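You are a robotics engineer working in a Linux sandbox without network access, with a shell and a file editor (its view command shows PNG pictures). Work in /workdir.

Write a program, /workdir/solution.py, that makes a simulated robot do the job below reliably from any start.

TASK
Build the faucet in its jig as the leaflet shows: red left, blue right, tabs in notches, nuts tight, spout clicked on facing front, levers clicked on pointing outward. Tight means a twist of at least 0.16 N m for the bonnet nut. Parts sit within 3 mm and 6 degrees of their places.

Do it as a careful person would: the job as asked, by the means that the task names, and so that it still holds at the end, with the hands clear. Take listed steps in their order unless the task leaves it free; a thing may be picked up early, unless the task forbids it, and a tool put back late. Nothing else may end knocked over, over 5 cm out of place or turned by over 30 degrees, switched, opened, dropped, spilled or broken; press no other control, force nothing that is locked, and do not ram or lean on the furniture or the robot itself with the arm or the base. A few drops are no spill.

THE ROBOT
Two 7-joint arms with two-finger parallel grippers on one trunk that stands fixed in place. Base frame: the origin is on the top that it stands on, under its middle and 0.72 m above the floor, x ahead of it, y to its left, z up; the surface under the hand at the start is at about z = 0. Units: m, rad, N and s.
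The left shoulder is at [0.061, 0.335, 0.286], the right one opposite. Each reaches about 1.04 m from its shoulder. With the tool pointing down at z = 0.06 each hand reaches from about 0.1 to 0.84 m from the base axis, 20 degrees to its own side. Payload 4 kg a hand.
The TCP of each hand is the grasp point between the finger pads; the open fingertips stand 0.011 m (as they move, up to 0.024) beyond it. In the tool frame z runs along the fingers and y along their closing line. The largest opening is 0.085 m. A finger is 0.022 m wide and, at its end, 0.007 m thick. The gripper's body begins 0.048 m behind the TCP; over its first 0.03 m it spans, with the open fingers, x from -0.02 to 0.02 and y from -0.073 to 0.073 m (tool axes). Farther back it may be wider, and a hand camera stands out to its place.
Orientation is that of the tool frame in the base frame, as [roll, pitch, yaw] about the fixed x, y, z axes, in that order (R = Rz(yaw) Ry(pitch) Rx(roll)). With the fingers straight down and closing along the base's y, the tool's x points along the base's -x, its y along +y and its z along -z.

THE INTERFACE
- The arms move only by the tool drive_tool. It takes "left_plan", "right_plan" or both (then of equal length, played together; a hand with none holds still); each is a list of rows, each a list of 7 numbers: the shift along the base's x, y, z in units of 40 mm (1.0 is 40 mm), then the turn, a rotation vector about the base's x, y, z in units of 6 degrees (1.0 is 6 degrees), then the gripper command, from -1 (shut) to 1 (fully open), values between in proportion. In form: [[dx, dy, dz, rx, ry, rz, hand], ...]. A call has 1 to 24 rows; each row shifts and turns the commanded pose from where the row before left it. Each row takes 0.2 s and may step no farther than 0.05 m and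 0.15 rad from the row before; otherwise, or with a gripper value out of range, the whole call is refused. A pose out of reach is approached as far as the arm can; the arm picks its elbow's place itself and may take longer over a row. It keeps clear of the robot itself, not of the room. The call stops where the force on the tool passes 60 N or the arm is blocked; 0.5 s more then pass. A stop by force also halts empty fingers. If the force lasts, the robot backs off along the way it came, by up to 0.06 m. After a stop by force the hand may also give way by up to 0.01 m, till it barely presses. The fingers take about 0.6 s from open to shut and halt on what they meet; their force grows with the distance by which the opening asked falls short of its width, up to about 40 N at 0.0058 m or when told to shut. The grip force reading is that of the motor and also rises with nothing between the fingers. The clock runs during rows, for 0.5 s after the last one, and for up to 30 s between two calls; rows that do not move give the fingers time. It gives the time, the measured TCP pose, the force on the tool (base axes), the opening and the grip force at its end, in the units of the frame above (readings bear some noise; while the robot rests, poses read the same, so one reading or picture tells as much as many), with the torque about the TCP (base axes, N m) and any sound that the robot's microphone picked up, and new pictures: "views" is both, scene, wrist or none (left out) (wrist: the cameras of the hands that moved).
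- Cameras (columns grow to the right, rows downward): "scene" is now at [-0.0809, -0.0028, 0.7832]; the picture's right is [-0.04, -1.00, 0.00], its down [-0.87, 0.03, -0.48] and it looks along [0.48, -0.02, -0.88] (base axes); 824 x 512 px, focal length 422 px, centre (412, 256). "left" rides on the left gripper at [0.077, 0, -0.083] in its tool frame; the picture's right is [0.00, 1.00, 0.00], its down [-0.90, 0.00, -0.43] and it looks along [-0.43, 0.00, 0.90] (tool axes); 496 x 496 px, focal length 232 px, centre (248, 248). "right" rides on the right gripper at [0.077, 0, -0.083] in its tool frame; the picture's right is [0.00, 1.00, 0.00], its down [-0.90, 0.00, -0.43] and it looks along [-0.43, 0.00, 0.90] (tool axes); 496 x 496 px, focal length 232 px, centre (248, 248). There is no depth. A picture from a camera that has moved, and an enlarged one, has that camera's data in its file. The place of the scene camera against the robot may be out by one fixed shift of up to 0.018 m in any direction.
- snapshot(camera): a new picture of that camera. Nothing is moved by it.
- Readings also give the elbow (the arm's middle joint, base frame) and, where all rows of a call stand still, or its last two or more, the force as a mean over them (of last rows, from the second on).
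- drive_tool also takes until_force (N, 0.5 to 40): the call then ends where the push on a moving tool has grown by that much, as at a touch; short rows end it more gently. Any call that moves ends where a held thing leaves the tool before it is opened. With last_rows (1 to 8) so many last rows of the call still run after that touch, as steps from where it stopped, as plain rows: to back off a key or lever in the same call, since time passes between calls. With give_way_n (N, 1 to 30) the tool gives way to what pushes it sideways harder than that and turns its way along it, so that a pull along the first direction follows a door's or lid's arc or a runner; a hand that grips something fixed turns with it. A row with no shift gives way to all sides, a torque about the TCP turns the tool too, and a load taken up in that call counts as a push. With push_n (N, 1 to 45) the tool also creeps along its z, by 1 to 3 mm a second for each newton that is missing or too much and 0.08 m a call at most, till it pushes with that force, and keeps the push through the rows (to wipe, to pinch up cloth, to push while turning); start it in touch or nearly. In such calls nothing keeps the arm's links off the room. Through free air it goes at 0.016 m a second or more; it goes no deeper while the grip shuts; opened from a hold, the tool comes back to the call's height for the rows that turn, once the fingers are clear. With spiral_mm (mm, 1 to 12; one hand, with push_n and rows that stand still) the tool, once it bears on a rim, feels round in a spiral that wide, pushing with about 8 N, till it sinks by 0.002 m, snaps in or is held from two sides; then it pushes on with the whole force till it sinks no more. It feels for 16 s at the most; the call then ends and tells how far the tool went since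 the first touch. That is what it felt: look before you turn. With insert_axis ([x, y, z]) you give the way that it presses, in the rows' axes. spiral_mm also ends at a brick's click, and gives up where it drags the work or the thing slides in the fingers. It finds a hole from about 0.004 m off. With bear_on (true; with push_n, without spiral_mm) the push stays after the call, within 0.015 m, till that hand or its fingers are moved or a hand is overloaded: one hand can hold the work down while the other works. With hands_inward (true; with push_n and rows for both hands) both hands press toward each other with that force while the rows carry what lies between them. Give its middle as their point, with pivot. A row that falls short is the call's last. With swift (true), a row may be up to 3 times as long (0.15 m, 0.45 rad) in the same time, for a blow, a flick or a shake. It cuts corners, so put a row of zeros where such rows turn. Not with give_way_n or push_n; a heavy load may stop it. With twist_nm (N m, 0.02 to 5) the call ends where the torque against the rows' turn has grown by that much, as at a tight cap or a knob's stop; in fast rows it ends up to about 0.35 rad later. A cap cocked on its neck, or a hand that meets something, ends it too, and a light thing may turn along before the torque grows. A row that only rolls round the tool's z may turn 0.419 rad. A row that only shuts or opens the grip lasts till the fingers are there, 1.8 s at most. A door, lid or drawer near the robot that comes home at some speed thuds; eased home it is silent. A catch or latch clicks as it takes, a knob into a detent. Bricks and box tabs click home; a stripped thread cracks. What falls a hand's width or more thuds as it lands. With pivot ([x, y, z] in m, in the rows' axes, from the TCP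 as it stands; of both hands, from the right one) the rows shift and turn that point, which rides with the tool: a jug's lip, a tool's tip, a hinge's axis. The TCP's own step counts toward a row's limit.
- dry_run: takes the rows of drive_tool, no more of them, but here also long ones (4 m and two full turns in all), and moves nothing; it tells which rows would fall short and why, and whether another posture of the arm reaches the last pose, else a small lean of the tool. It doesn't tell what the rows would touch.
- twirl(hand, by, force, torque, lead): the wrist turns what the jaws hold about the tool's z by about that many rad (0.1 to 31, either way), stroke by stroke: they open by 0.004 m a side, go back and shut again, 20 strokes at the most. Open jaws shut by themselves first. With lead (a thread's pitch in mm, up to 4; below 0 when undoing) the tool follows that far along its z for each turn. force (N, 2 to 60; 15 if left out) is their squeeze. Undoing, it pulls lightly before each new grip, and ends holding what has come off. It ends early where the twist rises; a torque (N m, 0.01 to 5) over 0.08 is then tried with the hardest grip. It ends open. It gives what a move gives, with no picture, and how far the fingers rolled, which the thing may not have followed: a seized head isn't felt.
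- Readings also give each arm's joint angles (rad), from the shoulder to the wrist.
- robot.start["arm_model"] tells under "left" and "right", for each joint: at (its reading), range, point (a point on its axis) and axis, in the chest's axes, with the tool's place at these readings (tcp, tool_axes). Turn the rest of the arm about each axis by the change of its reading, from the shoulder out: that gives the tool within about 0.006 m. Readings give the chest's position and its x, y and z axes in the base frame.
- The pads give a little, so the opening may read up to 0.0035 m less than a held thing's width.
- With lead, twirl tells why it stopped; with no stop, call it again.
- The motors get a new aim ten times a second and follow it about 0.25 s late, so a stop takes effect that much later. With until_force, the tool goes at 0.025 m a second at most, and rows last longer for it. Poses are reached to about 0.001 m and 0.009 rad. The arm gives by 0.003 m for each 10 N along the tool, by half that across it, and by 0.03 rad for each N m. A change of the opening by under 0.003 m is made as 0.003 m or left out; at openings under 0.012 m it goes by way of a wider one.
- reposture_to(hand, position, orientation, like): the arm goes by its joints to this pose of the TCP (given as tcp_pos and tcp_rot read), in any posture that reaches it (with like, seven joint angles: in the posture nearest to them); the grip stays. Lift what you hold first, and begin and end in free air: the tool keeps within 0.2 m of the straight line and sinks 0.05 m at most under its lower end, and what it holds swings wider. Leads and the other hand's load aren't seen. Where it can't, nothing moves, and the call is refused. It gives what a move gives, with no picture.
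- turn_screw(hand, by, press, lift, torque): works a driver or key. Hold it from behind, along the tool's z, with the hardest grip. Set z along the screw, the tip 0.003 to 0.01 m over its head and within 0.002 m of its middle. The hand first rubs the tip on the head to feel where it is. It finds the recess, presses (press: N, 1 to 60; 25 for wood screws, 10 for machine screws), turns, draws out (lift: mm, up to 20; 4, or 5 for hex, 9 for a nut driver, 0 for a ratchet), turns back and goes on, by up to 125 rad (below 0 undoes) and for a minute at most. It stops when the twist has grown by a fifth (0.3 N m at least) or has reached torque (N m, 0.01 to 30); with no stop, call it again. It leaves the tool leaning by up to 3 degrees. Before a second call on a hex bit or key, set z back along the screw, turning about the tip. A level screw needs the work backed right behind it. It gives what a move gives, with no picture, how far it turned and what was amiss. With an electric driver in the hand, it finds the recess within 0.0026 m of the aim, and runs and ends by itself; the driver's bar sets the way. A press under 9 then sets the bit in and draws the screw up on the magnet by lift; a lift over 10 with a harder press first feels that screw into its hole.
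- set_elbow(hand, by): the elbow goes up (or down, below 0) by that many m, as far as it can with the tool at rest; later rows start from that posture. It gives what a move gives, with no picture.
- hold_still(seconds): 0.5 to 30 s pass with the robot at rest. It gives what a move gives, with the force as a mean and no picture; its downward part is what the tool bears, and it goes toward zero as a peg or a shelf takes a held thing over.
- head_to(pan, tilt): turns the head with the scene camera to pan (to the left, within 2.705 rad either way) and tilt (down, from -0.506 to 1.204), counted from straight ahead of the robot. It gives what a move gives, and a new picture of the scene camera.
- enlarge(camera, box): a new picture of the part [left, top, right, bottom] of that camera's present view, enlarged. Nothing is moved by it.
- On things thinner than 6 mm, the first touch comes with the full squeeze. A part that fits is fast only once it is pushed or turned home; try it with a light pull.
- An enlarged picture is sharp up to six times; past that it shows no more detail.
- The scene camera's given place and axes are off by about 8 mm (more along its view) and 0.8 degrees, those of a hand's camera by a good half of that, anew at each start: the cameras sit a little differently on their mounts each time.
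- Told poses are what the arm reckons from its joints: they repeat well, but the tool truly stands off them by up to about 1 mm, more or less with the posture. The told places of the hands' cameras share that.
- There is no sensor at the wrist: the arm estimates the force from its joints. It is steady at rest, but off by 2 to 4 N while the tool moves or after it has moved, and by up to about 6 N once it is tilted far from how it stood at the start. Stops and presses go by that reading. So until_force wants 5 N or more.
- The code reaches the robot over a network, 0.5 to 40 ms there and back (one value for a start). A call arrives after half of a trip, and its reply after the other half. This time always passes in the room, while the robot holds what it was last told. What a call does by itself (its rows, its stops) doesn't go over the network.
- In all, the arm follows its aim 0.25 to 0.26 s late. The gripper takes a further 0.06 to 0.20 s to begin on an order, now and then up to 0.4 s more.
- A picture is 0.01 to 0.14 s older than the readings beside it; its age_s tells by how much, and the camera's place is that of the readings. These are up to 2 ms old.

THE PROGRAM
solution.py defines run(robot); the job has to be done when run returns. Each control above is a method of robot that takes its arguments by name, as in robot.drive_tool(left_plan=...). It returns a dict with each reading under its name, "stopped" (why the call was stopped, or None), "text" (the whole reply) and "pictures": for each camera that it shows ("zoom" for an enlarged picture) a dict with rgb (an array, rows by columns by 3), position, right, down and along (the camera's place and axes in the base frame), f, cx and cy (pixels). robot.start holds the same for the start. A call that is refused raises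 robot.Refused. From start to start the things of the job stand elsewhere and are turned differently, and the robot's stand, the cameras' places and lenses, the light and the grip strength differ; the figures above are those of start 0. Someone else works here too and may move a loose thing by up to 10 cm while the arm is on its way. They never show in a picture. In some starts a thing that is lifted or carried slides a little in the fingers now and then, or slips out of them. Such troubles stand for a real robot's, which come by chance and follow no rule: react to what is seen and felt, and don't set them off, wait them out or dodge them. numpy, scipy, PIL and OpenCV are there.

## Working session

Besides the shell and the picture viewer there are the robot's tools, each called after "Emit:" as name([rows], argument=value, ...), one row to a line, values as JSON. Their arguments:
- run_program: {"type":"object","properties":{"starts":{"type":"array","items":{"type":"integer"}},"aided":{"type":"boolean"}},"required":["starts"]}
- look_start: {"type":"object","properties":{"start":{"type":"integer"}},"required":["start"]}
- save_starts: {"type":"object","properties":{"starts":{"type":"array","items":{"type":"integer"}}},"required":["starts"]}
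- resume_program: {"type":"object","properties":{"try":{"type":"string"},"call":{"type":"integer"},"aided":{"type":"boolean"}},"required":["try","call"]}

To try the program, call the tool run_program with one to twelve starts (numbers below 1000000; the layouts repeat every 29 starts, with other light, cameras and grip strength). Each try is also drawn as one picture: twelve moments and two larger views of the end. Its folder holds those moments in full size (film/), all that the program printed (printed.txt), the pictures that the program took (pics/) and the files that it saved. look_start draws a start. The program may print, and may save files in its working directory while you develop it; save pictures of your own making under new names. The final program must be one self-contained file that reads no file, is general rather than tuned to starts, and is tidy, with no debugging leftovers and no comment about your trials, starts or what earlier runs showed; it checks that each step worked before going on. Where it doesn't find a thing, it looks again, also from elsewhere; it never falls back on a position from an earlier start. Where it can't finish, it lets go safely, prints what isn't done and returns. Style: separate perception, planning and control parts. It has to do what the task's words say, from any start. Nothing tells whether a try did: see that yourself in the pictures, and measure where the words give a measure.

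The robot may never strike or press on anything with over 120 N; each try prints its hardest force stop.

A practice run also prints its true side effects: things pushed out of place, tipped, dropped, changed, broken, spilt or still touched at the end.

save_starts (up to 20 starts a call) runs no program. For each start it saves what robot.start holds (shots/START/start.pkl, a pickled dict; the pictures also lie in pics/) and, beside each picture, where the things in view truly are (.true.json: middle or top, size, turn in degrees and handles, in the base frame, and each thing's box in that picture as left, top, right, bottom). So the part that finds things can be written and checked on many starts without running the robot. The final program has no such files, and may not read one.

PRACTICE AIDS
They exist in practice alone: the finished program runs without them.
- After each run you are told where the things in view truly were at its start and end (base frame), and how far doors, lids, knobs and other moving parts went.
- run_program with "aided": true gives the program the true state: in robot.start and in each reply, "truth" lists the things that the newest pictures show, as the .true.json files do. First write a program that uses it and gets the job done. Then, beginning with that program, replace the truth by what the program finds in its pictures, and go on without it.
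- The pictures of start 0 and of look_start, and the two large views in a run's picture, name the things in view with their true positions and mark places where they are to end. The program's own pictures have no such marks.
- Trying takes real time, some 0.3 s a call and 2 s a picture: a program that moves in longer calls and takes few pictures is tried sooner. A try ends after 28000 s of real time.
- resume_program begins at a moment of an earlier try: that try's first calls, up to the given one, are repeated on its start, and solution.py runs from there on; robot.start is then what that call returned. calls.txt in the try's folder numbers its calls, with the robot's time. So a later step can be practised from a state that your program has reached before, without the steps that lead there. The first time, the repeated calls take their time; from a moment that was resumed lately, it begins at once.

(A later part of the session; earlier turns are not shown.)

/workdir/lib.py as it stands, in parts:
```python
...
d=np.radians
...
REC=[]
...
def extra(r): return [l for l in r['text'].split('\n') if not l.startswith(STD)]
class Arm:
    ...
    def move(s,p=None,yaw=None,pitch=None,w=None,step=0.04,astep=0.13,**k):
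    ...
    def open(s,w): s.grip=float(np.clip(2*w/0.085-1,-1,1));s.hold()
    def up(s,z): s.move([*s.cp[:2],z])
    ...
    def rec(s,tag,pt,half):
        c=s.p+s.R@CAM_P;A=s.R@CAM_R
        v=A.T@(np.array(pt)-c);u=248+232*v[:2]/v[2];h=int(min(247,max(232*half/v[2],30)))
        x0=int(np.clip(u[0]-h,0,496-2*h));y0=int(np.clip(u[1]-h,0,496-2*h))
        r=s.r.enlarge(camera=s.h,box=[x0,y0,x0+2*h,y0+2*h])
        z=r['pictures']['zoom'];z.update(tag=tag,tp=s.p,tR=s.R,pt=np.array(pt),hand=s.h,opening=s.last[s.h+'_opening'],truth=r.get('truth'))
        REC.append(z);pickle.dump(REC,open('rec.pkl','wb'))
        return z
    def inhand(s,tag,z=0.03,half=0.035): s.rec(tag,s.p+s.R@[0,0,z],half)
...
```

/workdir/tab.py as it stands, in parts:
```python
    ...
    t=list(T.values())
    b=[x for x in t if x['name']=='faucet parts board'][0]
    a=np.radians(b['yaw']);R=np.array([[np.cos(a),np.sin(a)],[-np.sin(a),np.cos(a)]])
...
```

View /workdir/v/m.png

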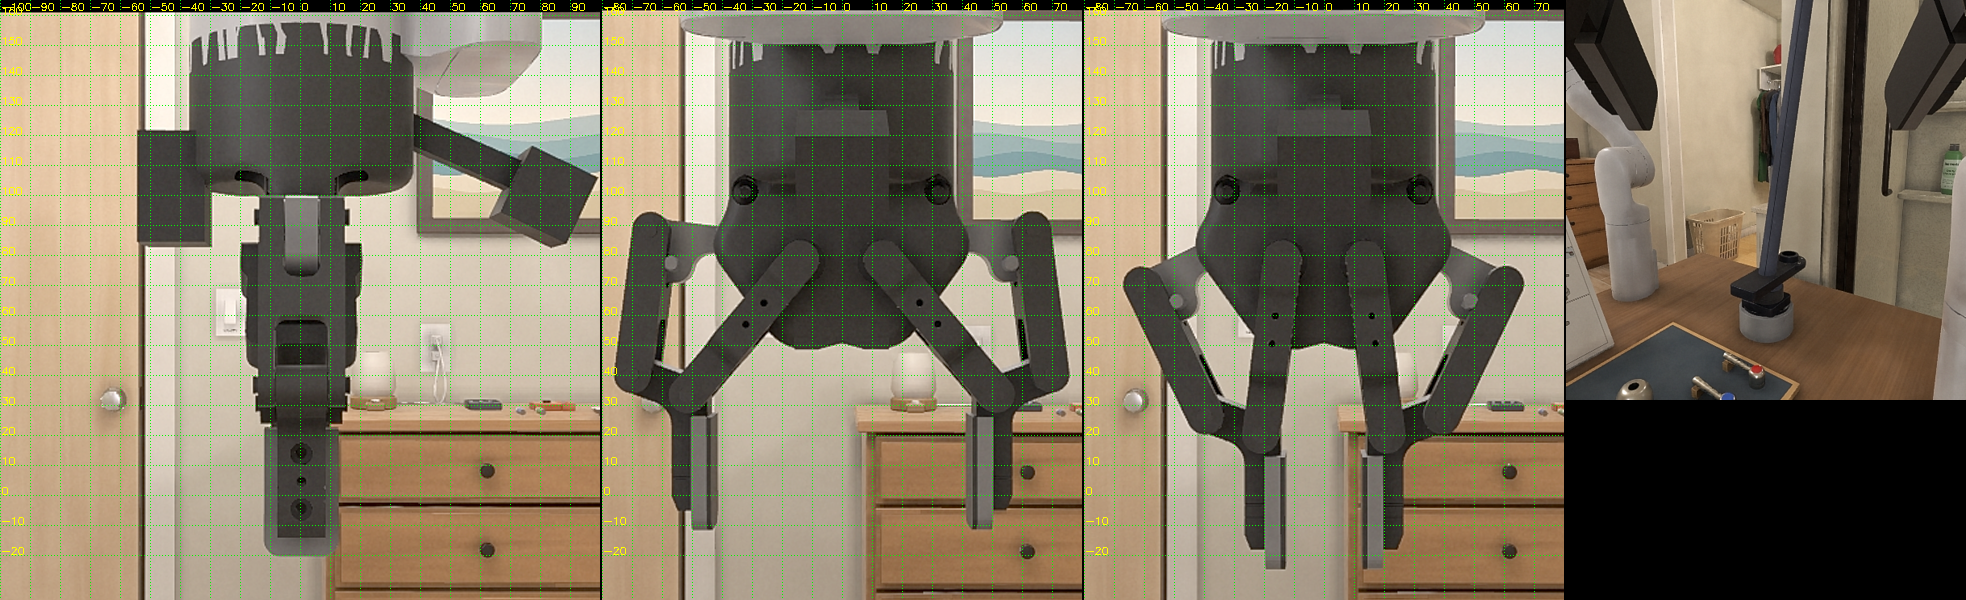

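```bash
cd /workdir
cat > solution.py <<'E'
import sys; sys.path.insert(0,'/workdir')
from lib import *
import lib
def run(robot):
    T=robot.start['truth'];b=[t for t in T if 'board' in t['name']][0]
    s=1 if abs(b['yaw'])>90 else -1
    A=Arm(robot,'left' if s>0 else 'right');O=Arm(robot,'right' if s>0 else 'left')
    O.move([0.35,-s*0.4,0.42]);A.move([0.35,s*0.35,0.35])
    r=robot.head_to(pan=0,tilt=1.05);z=r['pictures']['scene'];z.update(tag='scene',truth=r['truth']);REC.append(z)
    T=r['truth']
    for x in (0.17,0.4,0.63):
        A.move([x,s*0.107,0.3 if x<0.6 else 0.26],s*d(90));r=robot.enlarge(camera=A.h,box=[124,14,372,262])
        z=r['pictures']['zoom'];z.update(tag='survey',tp=A.p,tR=A.R,hand=A.h,opening=.085,truth=r['truth']);REC.append(z)
    body=[t for t in T if 'body' in t['name']][0]['centre']
    for yaw,dz in ((0,0),(90,0),(180,0),(90,0.12)):
        A.move([body[0],body[1],0.2+dz],s*d(yaw));A.rec('cal',[*body[:2],0.085],0.075)
    sh=np.array([0.061,s*0.335])
    def clamp(p):
        v=np.array(p[:2])-sh;n=np.linalg.norm(v);p=sh+v*min(1,0.66/n);p[0]=max(p[0],0.17);return [*p,0.2]
    for t in sorted(T,key=lambda t:t['centre'][0]):
        if t['name'] in('leaflet','faucet body','faucet parts board'): continue
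        c=np.array(t['centre']);h=max(t['size'])/2+0.018
        for off in ([-0.04,s*0.07,0],[0.04,s*0.03,0]):
            A.move(clamp(c+off),s*d(90));A.rec(t['name'],c,h)
    def find(name,near):
        c=[t for t in robot.snapshot(camera=A.h)['truth'] if t['name']==name]
        return min(c,key=lambda t:np.linalg.norm(np.array(t['centre'])-near)) if c else None
    log=[]
    for t in T:
        g={'bonnet nut':(0.028,.045),'handle bell':(0.0375,.06),'spout collar':(0.026,.045),'red valve cartridge':(.058,.03),'blue valve cartridge':(.058,.03)}.get(t['name'])
        if not g or t['tilt']>3 or np.linalg.norm(np.array(t['centre'][:2])-sh)>0.69 or t['centre'][0]<0.15: continue
        c=np.array(t['centre'])
        if abs(c[0]-body[0])<0.11 and abs(c[1]-body[1])<0.11: continue
        if any(0<np.linalg.norm(np.array(o['centre'][:2])-c[:2])<0.05 for o in T): continue
        yaw=s*d(90)
        if 'nut' in t['name']: yaw=d(t['yaw']+90);yaw+=np.round((s*d(90)-yaw)/d(60))*d(60)
        p=np.array([*c[:2],t['foot_top_z'][0]+g[0]])
        A.up(0.2);A.move([*p[:2],0.2],yaw,w=g[1]);u=find(t['name'],c)
        if u and u['centre']!=t['centre']: log.append(('moved far',t['name'],t['centre'],u['centre'],u['tilt']));continue
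        A.move(p+[0,0,0.05]);u=find(t['name'],c)
        if u and u['centre']!=t['centre']: log.append(('moved near',t['name'],t['centre'],u['centre'],u['tilt']));continue
        A.move(p,step=0.01);A.open(0);o0=None
        for k,q in enumerate((p+[0,0,0.02],[*p[:2],0.2],[body[0],body[1],0.2],[body[0],body[1],0.18],[*p[:2],0.2],p+[0,0,0.02])):
            A.move(q);u=find(t['name'],A.p)
            if k==3: A.inhand('held '+t['name'],0.025,0.04)
            if u is None: log.append(('lost',t['name'],k));break
            o=np.r_[(np.array(u['centre'])-A.p)*1000,u['tilt'],u['yaw']].round(0)
            if A.last['stopped'] or (o0 is not None and np.abs(o-o0)[:4].max()>2): log.append(('slip',t['name'],k,A.last['time_s'],list(o0) if o0 is not None else 0,list(o),A.last['stopped'],extra(A.last)))
            o0=o
            if A.last['stopped']: break
        else: A.move(p,step=0.005,until_force=6)
        A.open(g[1]);A.up(0.2);log.append(t['name'][:8])
    pickle.dump(REC,open('rec.pkl','wb'))
    print(str(log).replace('np.float64',''))
E
```

```text
(no output)
```

Emit:
run_program(starts=[0,3,7,10,11,13,19,24], aided=true)

```text
start 0: the program ran to its end; ended at 105 s after 117 calls; force stops 0; side effects: none; picture: runs/018_start0/film.png
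truly, at the start (base frame, m): red valve cartridge middle [0.293, 0.043, 0.042], turned -111.0 degrees; packing ring middle [0.17, -0.082, 0.022], turned 0.0 degrees; handle bell middle [0.588, -0.154, 0.028], turned -123.0 degrees; blue valve cartridge middle [0.014, -0.082, 0.009], turned -90.0 degrees; packing ring middle [0.17, -0.017, 0.022], turned 0.0 degrees; handle bell middle [0.528, 0.044, 0.035], turned 171.0 degrees; spout collar middle [0.237, 0.039, 0.023], turned -84.0 degrees; lift rod middle [0.16, 0.053, 0.051], turned 0.0 degrees; bonnet nut middle [0.105, -0.082, 0.02], turned 0.0 degrees; red dot lever middle [0.667, -0.054, 0.02], turned 4.0 degrees; bonnet nut middle [0.105, -0.012, 0.02], turned 0.0 degrees; blue dot lever middle [0.605, -0.053, 0.024], turned 90.0 degrees; gooseneck spout middle [0.385, 0.058, 0.082], turned 90.0 degrees; leaflet middle [0.414, 0.282, 0.133], turned 0.0 degrees; faucet body middle [0.38, -0.062, 0.06], turned 0.0 degrees; faucet parts board middle [0.38, 0.008, 0.036], turned 0.0 degrees
truly, at the end (base frame, m): red valve cartridge middle [0.293, 0.043, 0.042], turned -110.0 degrees; packing ring middle [0.17, -0.082, 0.022], turned 0.0 degrees; handle bell middle [0.588, -0.154, 0.028], turned -123.0 degrees; blue valve cartridge middle [0.014, -0.082, 0.009], turned -90.0 degrees; packing ring middle [0.17, -0.017, 0.022], turned 0.0 degrees; handle bell middle [0.528, 0.044, 0.035], turned 171.0 degrees; spout collar middle [0.236, 0.039, 0.023], turned -90.0 degrees; lift rod middle [0.16, 0.053, 0.051], turned 0.0 degrees; bonnet nut middle [0.105, -0.082, 0.02], turned 0.0 degrees; red dot lever middle [0.667, -0.054, 0.02], turned 4.0 degrees; bonnet nut middle [0.105, -0.012, 0.02], turned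 0.0 degrees; blue dot lever middle [0.605, -0.053, 0.024], turned 90.0 degrees; gooseneck spout middle [0.385, 0.058, 0.082], turned 90.0 degrees; faucet body middle [0.38, -0.062, 0.06], turned 0.0 degrees; faucet parts board middle [0.38, 0.008, 0.036], turned 0.0 degrees; leaflet middle [0.414, 0.282, 0.133], turned 0.0 degrees
['handle b', 'spout co']

start 3: the program ran to its end; ended at 128 s after 141 calls; force stops 0; side effects: none; picture: runs/018_start3/film.png
truly, at the start (base frame, m): red valve cartridge middle [0.505, -0.039, 0.042], turned -37.0 degrees; packing ring middle [0.63, 0.082, 0.022], turned 180.0 degrees; handle bell middle [0.218, 0.147, 0.029], turned 176.0 degrees; blue valve cartridge middle [0.528, 0.071, 0.042], turned -59.0 degrees; packing ring middle [0.63, 0.017, 0.022], turned -180.0 degrees; handle bell middle [0.255, 0.024, 0.035], turned -74.0 degrees; spout collar middle [0.648, 0.146, 0.011], turned -68.0 degrees; lift rod middle [0.64, -0.053, 0.051], turned -180.0 degrees; bonnet nut middle [0.695, 0.082, 0.02], turned 180.0 degrees; red dot lever middle [0.137, 0.074, 0.023], turned -73.0 degrees; bonnet nut middle [0.7, 0.003, 0.02], turned 68.0 degrees; blue dot lever middle [0.195, 0.053, 0.024], turned -90.0 degrees; gooseneck spout middle [0.415, -0.058, 0.082], turned -90.0 degrees; leaflet middle [0.417, -0.265, 0.133], turned 178.0 degrees; faucet body middle [0.42, 0.062, 0.06], turned -180.0 degrees; faucet parts board middle [0.42, -0.008, 0.036], turned 180.0 degrees
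truly, at the end (base frame, m): red valve cartridge middle [0.505, -0.039, 0.042], turned -37.0 degrees; packing ring middle [0.63, 0.082, 0.022], turned 180.0 degrees; handle bell middle [0.218, 0.147, 0.029], turned 176.0 degrees; blue valve cartridge middle [0.528, 0.071, 0.042], turned -59.0 degrees; packing ring middle [0.63, 0.017, 0.022], turned 180.0 degrees; handle bell middle [0.256, 0.023, 0.035], turned -74.0 degrees; spout collar middle [0.648, 0.146, 0.011], turned -68.0 degrees; lift rod middle [0.64, -0.053, 0.051], turned -180.0 degrees; bonnet nut middle [0.695, 0.082, 0.02], turned -180.0 degrees; red dot lever middle [0.137, 0.074, 0.023], turned -73.0 degrees; bonnet nut middle [0.7, 0.003, 0.02], turned 68.0 degrees; blue dot lever middle [0.195, 0.053, 0.024], turned -90.0 degrees; gooseneck spout middle [0.415, -0.058, 0.082], turned -90.0 degrees; faucet body middle [0.42, 0.062, 0.06], turned 180.0 degrees; faucet parts board middle [0.42, -0.008, 0.036], turned 180.0 degrees; leaflet middle [0.417, -0.265, 0.133], turned 178.0 degrees
['handle b', 'spout co', 'bonnet n']

start 7: the program ran to its end; ended at 85 s after 94 calls; force stops 0; side effects: none; picture: runs/018_start7/film.png
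truly, at the start (base frame, m): red valve cartridge middle [0.069, -0.147, 0.03], turned 5.0 degrees; packing ring middle [0.17, -0.082, 0.022], turned 0.0 degrees; handle bell middle [0.62, -0.148, 0.029], turned 157.0 degrees; blue valve cartridge middle [0.294, 0.019, 0.042], turned 136.0 degrees; packing ring middle [0.17, -0.017, 0.022], turned 0.0 degrees; handle bell middle [0.542, 0.036, 0.035], turned -120.0 degrees; spout collar middle [0.301, -0.137, 0.019], turned -154.0 degrees; lift rod middle [0.16, 0.053, 0.051], turned 0.0 degrees; bonnet nut middle [0.101, -0.074, 0.02], turned 27.0 degrees; red dot lever middle [0.665, -0.053, 0.024], turned -90.0 degrees; bonnet nut middle [0.105, -0.012, 0.02], turned 0.0 degrees; blue dot lever middle [0.605, -0.053, 0.024], turned 90.0 degrees; gooseneck spout middle [0.385, 0.058, 0.082], turned 90.0 degrees; faucet body middle [0.38, -0.062, 0.06], turned 0.0 degrees; leaflet middle [0.48, 0.27, 0.133], turned 4.0 degrees; faucet parts board middle [0.38, 0.008, 0.036], turned 0.0 degrees
truly, at the end (base frame, m): red valve cartridge middle [0.069, -0.147, 0.03], turned 5.0 degrees; packing ring middle [0.17, -0.082, 0.022], turned 0.0 degrees; handle bell middle [0.62, -0.148, 0.029], turned 157.0 degrees; blue valve cartridge middle [0.294, 0.019, 0.042], turned 136.0 degrees; packing ring middle [0.17, -0.017, 0.022], turned 0.0 degrees; handle bell middle [0.542, 0.036, 0.035], turned -121.0 degrees; spout collar middle [0.301, -0.137, 0.019], turned -154.0 degrees; lift rod middle [0.16, 0.053, 0.051], turned 0.0 degrees; bonnet nut middle [0.101, -0.074, 0.02], turned 27.0 degrees; red dot lever middle [0.665, -0.053, 0.024], turned -90.0 degrees; bonnet nut middle [0.105, -0.012, 0.02], turned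 0.0 degrees; blue dot lever middle [0.605, -0.053, 0.024], turned 90.0 degrees; gooseneck spout middle [0.385, 0.058, 0.082], turned 90.0 degrees; faucet body middle [0.38, -0.062, 0.06], turned 0.0 degrees; faucet parts board middle [0.38, 0.008, 0.036], turned 0.0 degrees; leaflet middle [0.48, 0.27, 0.133], turned 4.0 degrees
['handle b']

start 10: the program ran to its end; ended at 128 s after 138 calls; force stops 0; side effects: none; picture: runs/018_start10/film.png
truly, at the start (base frame, m): red valve cartridge middle [0.718, -0.043, 0.042], turned 104.0 degrees; packing ring middle [0.63, 0.082, 0.022], turned 180.0 degrees; handle bell middle [0.265, 0.077, 0.035], turned -180.0 degrees; blue valve cartridge middle [0.785, 0.005, 0.009], turned -89.0 degrees; packing ring middle [0.63, 0.017, 0.022], turned -180.0 degrees; handle bell middle [0.288, -0.031, 0.035], turned 91.0 degrees; spout collar middle [0.73, 0.16, 0.011], turned 40.0 degrees; lift rod middle [0.64, -0.053, 0.051], turned -180.0 degrees; bonnet nut middle [0.706, 0.093, 0.02], turned 55.0 degrees; red dot lever middle [0.135, 0.053, 0.024], turned 90.0 degrees; bonnet nut middle [0.695, 0.012, 0.02], turned 180.0 degrees; blue dot lever middle [0.205, 0.055, 0.024], turned -111.0 degrees; gooseneck spout middle [0.415, -0.058, 0.082], turned -90.0 degrees; leaflet middle [0.437, -0.265, 0.133], turned -178.0 degrees; faucet body middle [0.42, 0.062, 0.06], turned 180.0 degrees; faucet parts board middle [0.42, -0.008, 0.036], turned 180.0 degrees
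truly, at the end (base frame, m): red valve cartridge middle [0.718, -0.043, 0.042], turned 104.0 degrees; packing ring middle [0.63, 0.082, 0.022], turned 180.0 degrees; handle bell middle [0.266, 0.076, 0.035], turned 180.0 degrees; blue valve cartridge middle [0.785, 0.005, 0.009], turned -89.0 degrees; packing ring middle [0.63, 0.017, 0.022], turned -180.0 degrees; handle bell middle [0.289, -0.031, 0.035], turned 91.0 degrees; spout collar middle [0.73, 0.16, 0.011], turned 40.0 degrees; lift rod middle [0.64, -0.053, 0.051], turned -180.0 degrees; bonnet nut middle [0.706, 0.093, 0.02], turned 55.0 degrees; red dot lever middle [0.135, 0.053, 0.024], turned 90.0 degrees; bonnet nut middle [0.695, 0.012, 0.02], turned 180.0 degrees; blue dot lever middle [0.205, 0.055, 0.024], turned -111.0 degrees; gooseneck spout middle [0.415, -0.058, 0.082], turned -90.0 degrees; faucet body middle [0.42, 0.062, 0.06], turned 180.0 degrees; faucet parts board middle [0.42, -0.008, 0.036], turned 180.0 degrees; leaflet middle [0.437, -0.265, 0.133], turned -178.0 degrees
['handle b', 'handle b', 'bonnet n']

start 11: the program ran to its end; ended at 130 s after 152 calls; force stops 0; side effects: none; picture: runs/018_start11/film.png
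truly, at the start (base frame, m): red valve cartridge middle [0.693, -0.064, 0.042], turned 134.0 degrees; packing ring middle [0.63, 0.082, 0.022], turned -180.0 degrees; handle bell middle [0.188, -0.046, 0.035], turned 57.0 degrees; blue valve cartridge middle [0.529, 0.182, 0.009], turned -164.0 degrees; packing ring middle [0.63, 0.017, 0.022], turned -180.0 degrees; handle bell middle [0.286, 0.008, 0.035], turned 101.0 degrees; spout collar middle [0.593, 0.152, 0.011], turned 152.0 degrees; lift rod middle [0.639, -0.054, 0.051], turned -180.0 degrees; bonnet nut middle [0.695, 0.082, 0.02], turned -180.0 degrees; red dot lever middle [0.135, 0.053, 0.024], turned 90.0 degrees; bonnet nut middle [0.695, 0.012, 0.02], turned -180.0 degrees; blue dot lever middle [0.21, 0.071, 0.02], turned -65.0 degrees; gooseneck spout middle [0.415, -0.058, 0.082], turned -90.0 degrees; leaflet middle [0.471, -0.278, 0.133], turned -179.0 degrees; faucet body middle [0.42, 0.062, 0.06], turned -180.0 degrees; faucet parts board middle [0.42, -0.008, 0.036], turned -180.0 degrees
truly, at the end (base frame, m): red valve cartridge middle [0.693, -0.064, 0.042], turned 134.0 degrees; packing ring middle [0.63, 0.082, 0.022], turned -180.0 degrees; handle bell middle [0.189, -0.046, 0.035], turned 57.0 degrees; blue valve cartridge middle [0.529, 0.182, 0.009], turned -164.0 degrees; packing ring middle [0.63, 0.017, 0.022], turned -180.0 degrees; handle bell middle [0.288, 0.008, 0.035], turned 101.0 degrees; spout collar middle [0.594, 0.153, 0.011], turned 152.0 degrees; lift rod middle [0.639, -0.054, 0.051], turned -180.0 degrees; bonnet nut middle [0.682, 0.091, 0.02], turned -180.0 degrees; red dot lever middle [0.135, 0.053, 0.024], turned 90.0 degrees; bonnet nut middle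 [0.695, 0.012, 0.02], turned -180.0 degrees; blue dot lever middle [0.21, 0.071, 0.02], turned -65.0 degrees; gooseneck spout middle [0.415, -0.058, 0.082], turned -90.0 degrees; faucet body middle [0.42, 0.062, 0.06], turned -180.0 degrees; faucet parts board middle [0.42, -0.008, 0.036], turned -180.0 degrees; leaflet middle [0.471, -0.278, 0.133], turned -179.0 degrees
['handle b', 'handle b', 'spout co', ('slip', 'bonnet nut', 0, 127.3, 0, [(-10.0), (9.0), (-31.0), (0.0), (-179.0)], 'stopped in row 1 (left hand): the held thing left the tool; the commanded pose is now the measured one', ['stopped in row 1 (left hand): the held thing left the tool; the commanded pose is now the measured one']), 'bonnet n']

start 13: the program ran to its end; ended at 142 s after 163 calls; force stops 0; side effects: none; picture: runs/018_start13/film.png
truly, at the start (base frame, m): red valve cartridge middle [0.592, 0.168, 0.03], turned -82.0 degrees; packing ring middle [0.63, 0.082, 0.022], turned 180.0 degrees; handle bell middle [0.269, -0.01, 0.035], turned -73.0 degrees; blue valve cartridge middle [0.503, 0.155, 0.03], turned 40.0 degrees; packing ring middle [0.63, 0.017, 0.022], turned -180.0 degrees; handle bell middle [0.186, -0.048, 0.035], turned -153.0 degrees; spout collar middle [0.753, -0.042, 0.017], turned 58.0 degrees; lift rod middle [0.64, -0.053, 0.051], turned -180.0 degrees; bonnet nut middle [0.695, 0.082, 0.02], turned 180.0 degrees; red dot lever middle [0.135, 0.053, 0.024], turned 90.0 degrees; bonnet nut middle [0.698, 0.024, 0.02], turned -101.0 degrees; blue dot lever middle [0.195, 0.053, 0.024], turned -90.0 degrees; gooseneck spout middle [0.415, -0.058, 0.082], turned -90.0 degrees; leaflet middle [0.434, -0.272, 0.133], turned 179.0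 degrees; faucet body middle [0.42, 0.062, 0.06], turned 180.0 degrees; faucet parts board middle [0.42, -0.008, 0.036], turned 180.0 degrees
truly, at the end (base frame, m): red valve cartridge middle [0.592, 0.167, 0.03], turned -81.0 degrees; packing ring middle [0.63, 0.082, 0.022], turned -180.0 degrees; handle bell middle [0.269, -0.01, 0.035], turned -74.0 degrees; blue valve cartridge middle [0.503, 0.155, 0.03], turned 40.0 degrees; packing ring middle [0.63, 0.017, 0.022], turned -180.0 degrees; handle bell middle [0.195, -0.051, 0.035], turned -158.0 degrees; spout collar middle [0.753, -0.042, 0.017], turned 58.0 degrees; lift rod middle [0.64, -0.053, 0.051], turned -180.0 degrees; bonnet nut middle [0.696, 0.082, 0.02], turned 180.0 degrees; red dot lever middle [0.135, 0.053, 0.024], turned 90.0 degrees; bonnet nut middle [0.698, 0.024, 0.02], turned -101.0 degrees; blue dot lever middle [0.195, 0.053, 0.024], turned -90.0 degrees; gooseneck spout middle [0.415, -0.058, 0.082], turned -90.0 degrees; faucet body middle [0.42, 0.062, 0.06], turned -180.0 degrees; faucet parts board middle [0.42, -0.008, 0.036], turned -180.0 degrees; leaflet middle [0.434, -0.272, 0.133], turned 179.0 degrees
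['red valv', 'handle b', ('slip', 'handle bell', 5, 116.3, [(-1.0), (-1.0), (-14.0), (0.0), (-153.0)], [(0.0), (-1.0), (-35.0), (0.0), (-154.0)], None, []), 'handle b', 'bonnet n']

start 19: the program ran to its end; ended at 107 s after 116 calls; force stops 0; side effects: none; picture: runs/018_start19/film.png
truly, at the start (base frame, m): red valve cartridge middle [0.683, 0.156, 0.03], turned 168.0 degrees; packing ring middle [0.63, 0.082, 0.022], turned -180.0 degrees; handle bell middle [0.222, 0.147, 0.029], turned 68.0 degrees; blue valve cartridge middle [0.638, 0.176, 0.009], turned 178.0 degrees; packing ring middle [0.63, 0.017, 0.022], turned -180.0 degrees; handle bell middle [0.219, -0.031, 0.035], turned 29.0 degrees; spout collar middle [0.725, -0.063, 0.023], turned 139.0 degrees; lift rod middle [0.64, -0.053, 0.051], turned -180.0 degrees; bonnet nut middle [0.695, 0.082, 0.02], turned 180.0 degrees; red dot lever middle [0.154, 0.062, 0.02], turned 89.0 degrees; bonnet nut middle [0.695, 0.012, 0.02], turned 180.0 degrees; blue dot lever middle [0.195, 0.053, 0.024], turned -90.0 degrees; gooseneck spout middle [0.415, -0.058, 0.082], turned -90.0 degrees; leaflet middle [0.426, -0.272, 0.133], turned -179.0 degrees; faucet body middle [0.42, 0.062, 0.06], turned -180.0 degrees; faucet parts board middle [0.42, -0.008, 0.036], turned 180.0 degrees
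truly, at the end (base frame, m): red valve cartridge middle [0.683, 0.156, 0.03], turned 168.0 degrees; packing ring middle [0.63, 0.082, 0.022], turned -180.0 degrees; handle bell middle [0.222, 0.147, 0.029], turned 68.0 degrees; blue valve cartridge middle [0.638, 0.176, 0.009], turned 178.0 degrees; packing ring middle [0.63, 0.017, 0.022], turned -180.0 degrees; handle bell middle [0.22, -0.031, 0.035], turned 29.0 degrees; spout collar middle [0.725, -0.063, 0.023], turned 139.0 degrees; lift rod middle [0.64, -0.053, 0.051], turned -180.0 degrees; bonnet nut middle [0.695, 0.082, 0.02], turned 180.0 degrees; red dot lever middle [0.154, 0.062, 0.02], turned 89.0 degrees; bonnet nut middle [0.695, 0.012, 0.02], turned -180.0 degrees; blue dot lever middle [0.195, 0.053, 0.024], turned -90.0 degrees; gooseneck spout middle [0.415, -0.058, 0.082], turned -90.0 degrees; faucet body middle [0.42, 0.062, 0.06], turned -180.0 degrees; faucet parts board middle [0.42, -0.008, 0.036], turned -180.0 degrees; leaflet middle [0.426, -0.272, 0.133], turned -179.0 degrees
['handle b', 'bonnet n']

start 24: the program ran to its end; ended at 80 s after 93 calls; force stops 0; side effects: none; picture: runs/018_start24/film.png
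truly, at the start (base frame, m): red valve cartridge middle [0.249, -0.203, 0.009], turned 148.0 degrees; packing ring middle [0.17, -0.082, 0.022], turned 0.0 degrees; handle bell middle [0.6, -0.15, 0.029], turned -133.0 degrees; blue valve cartridge middle [0.284, -0.179, 0.009], turned -163.0 degrees; packing ring middle [0.17, -0.017, 0.022], turned 0.0 degrees; handle bell middle [0.56, 0.043, 0.035], turned -104.0 degrees; spout collar middle [0.236, -0.137, 0.019], turned -176.0 degrees; lift rod middle [0.16, 0.053, 0.051], turned 0.0 degrees; bonnet nut middle [0.105, -0.082, 0.02], turned 0.0 degrees; red dot lever middle [0.665, -0.053, 0.024], turned -90.0 degrees; bonnet nut middle [0.118, 0.005, 0.02], turned -112.0 degrees; blue dot lever middle [0.605, -0.053, 0.024], turned 90.0 degrees; gooseneck spout middle [0.385, 0.058, 0.082], turned 90.0 degrees; faucet body middle [0.38, -0.062, 0.06], turned 0.0 degrees; leaflet middle [0.417, 0.27, 0.133], turned 2.0 degrees; faucet parts board middle [0.38, 0.008, 0.036], turned 0.0 degrees
truly, at the end (base frame, m): red valve cartridge middle [0.249, -0.203, 0.009], turned 148.0 degrees; packing ring middle [0.17, -0.082, 0.022], turned 0.0 degrees; handle bell middle [0.6, -0.151, 0.029], turned -133.0 degrees; blue valve cartridge middle [0.284, -0.179, 0.009], turned -163.0 degrees; packing ring middle [0.17, -0.017, 0.022], turned 0.0 degrees; handle bell middle [0.56, 0.043, 0.035], turned -104.0 degrees; spout collar middle [0.236, -0.137, 0.019], turned -176.0 degrees; lift rod middle [0.16, 0.053, 0.051], turned 0.0 degrees; bonnet nut middle [0.105, -0.082, 0.02], turned 0.0 degrees; red dot lever middle [0.665, -0.053, 0.024], turned -90.0 degrees; bonnet nut middle [0.118, 0.005, 0.02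], turned -112.0 degrees; blue dot lever middle [0.605, -0.053, 0.024], turned 90.0 degrees; gooseneck spout middle [0.385, 0.058, 0.082], turned 90.0 degrees; faucet body middle [0.38, -0.062, 0.06], turned 0.0 degrees; faucet parts board middle [0.38, 0.008, 0.036], turned 0.0 degrees; leaflet middle [0.417, 0.27, 0.133], turned 2.0 degrees
['handle b']
```

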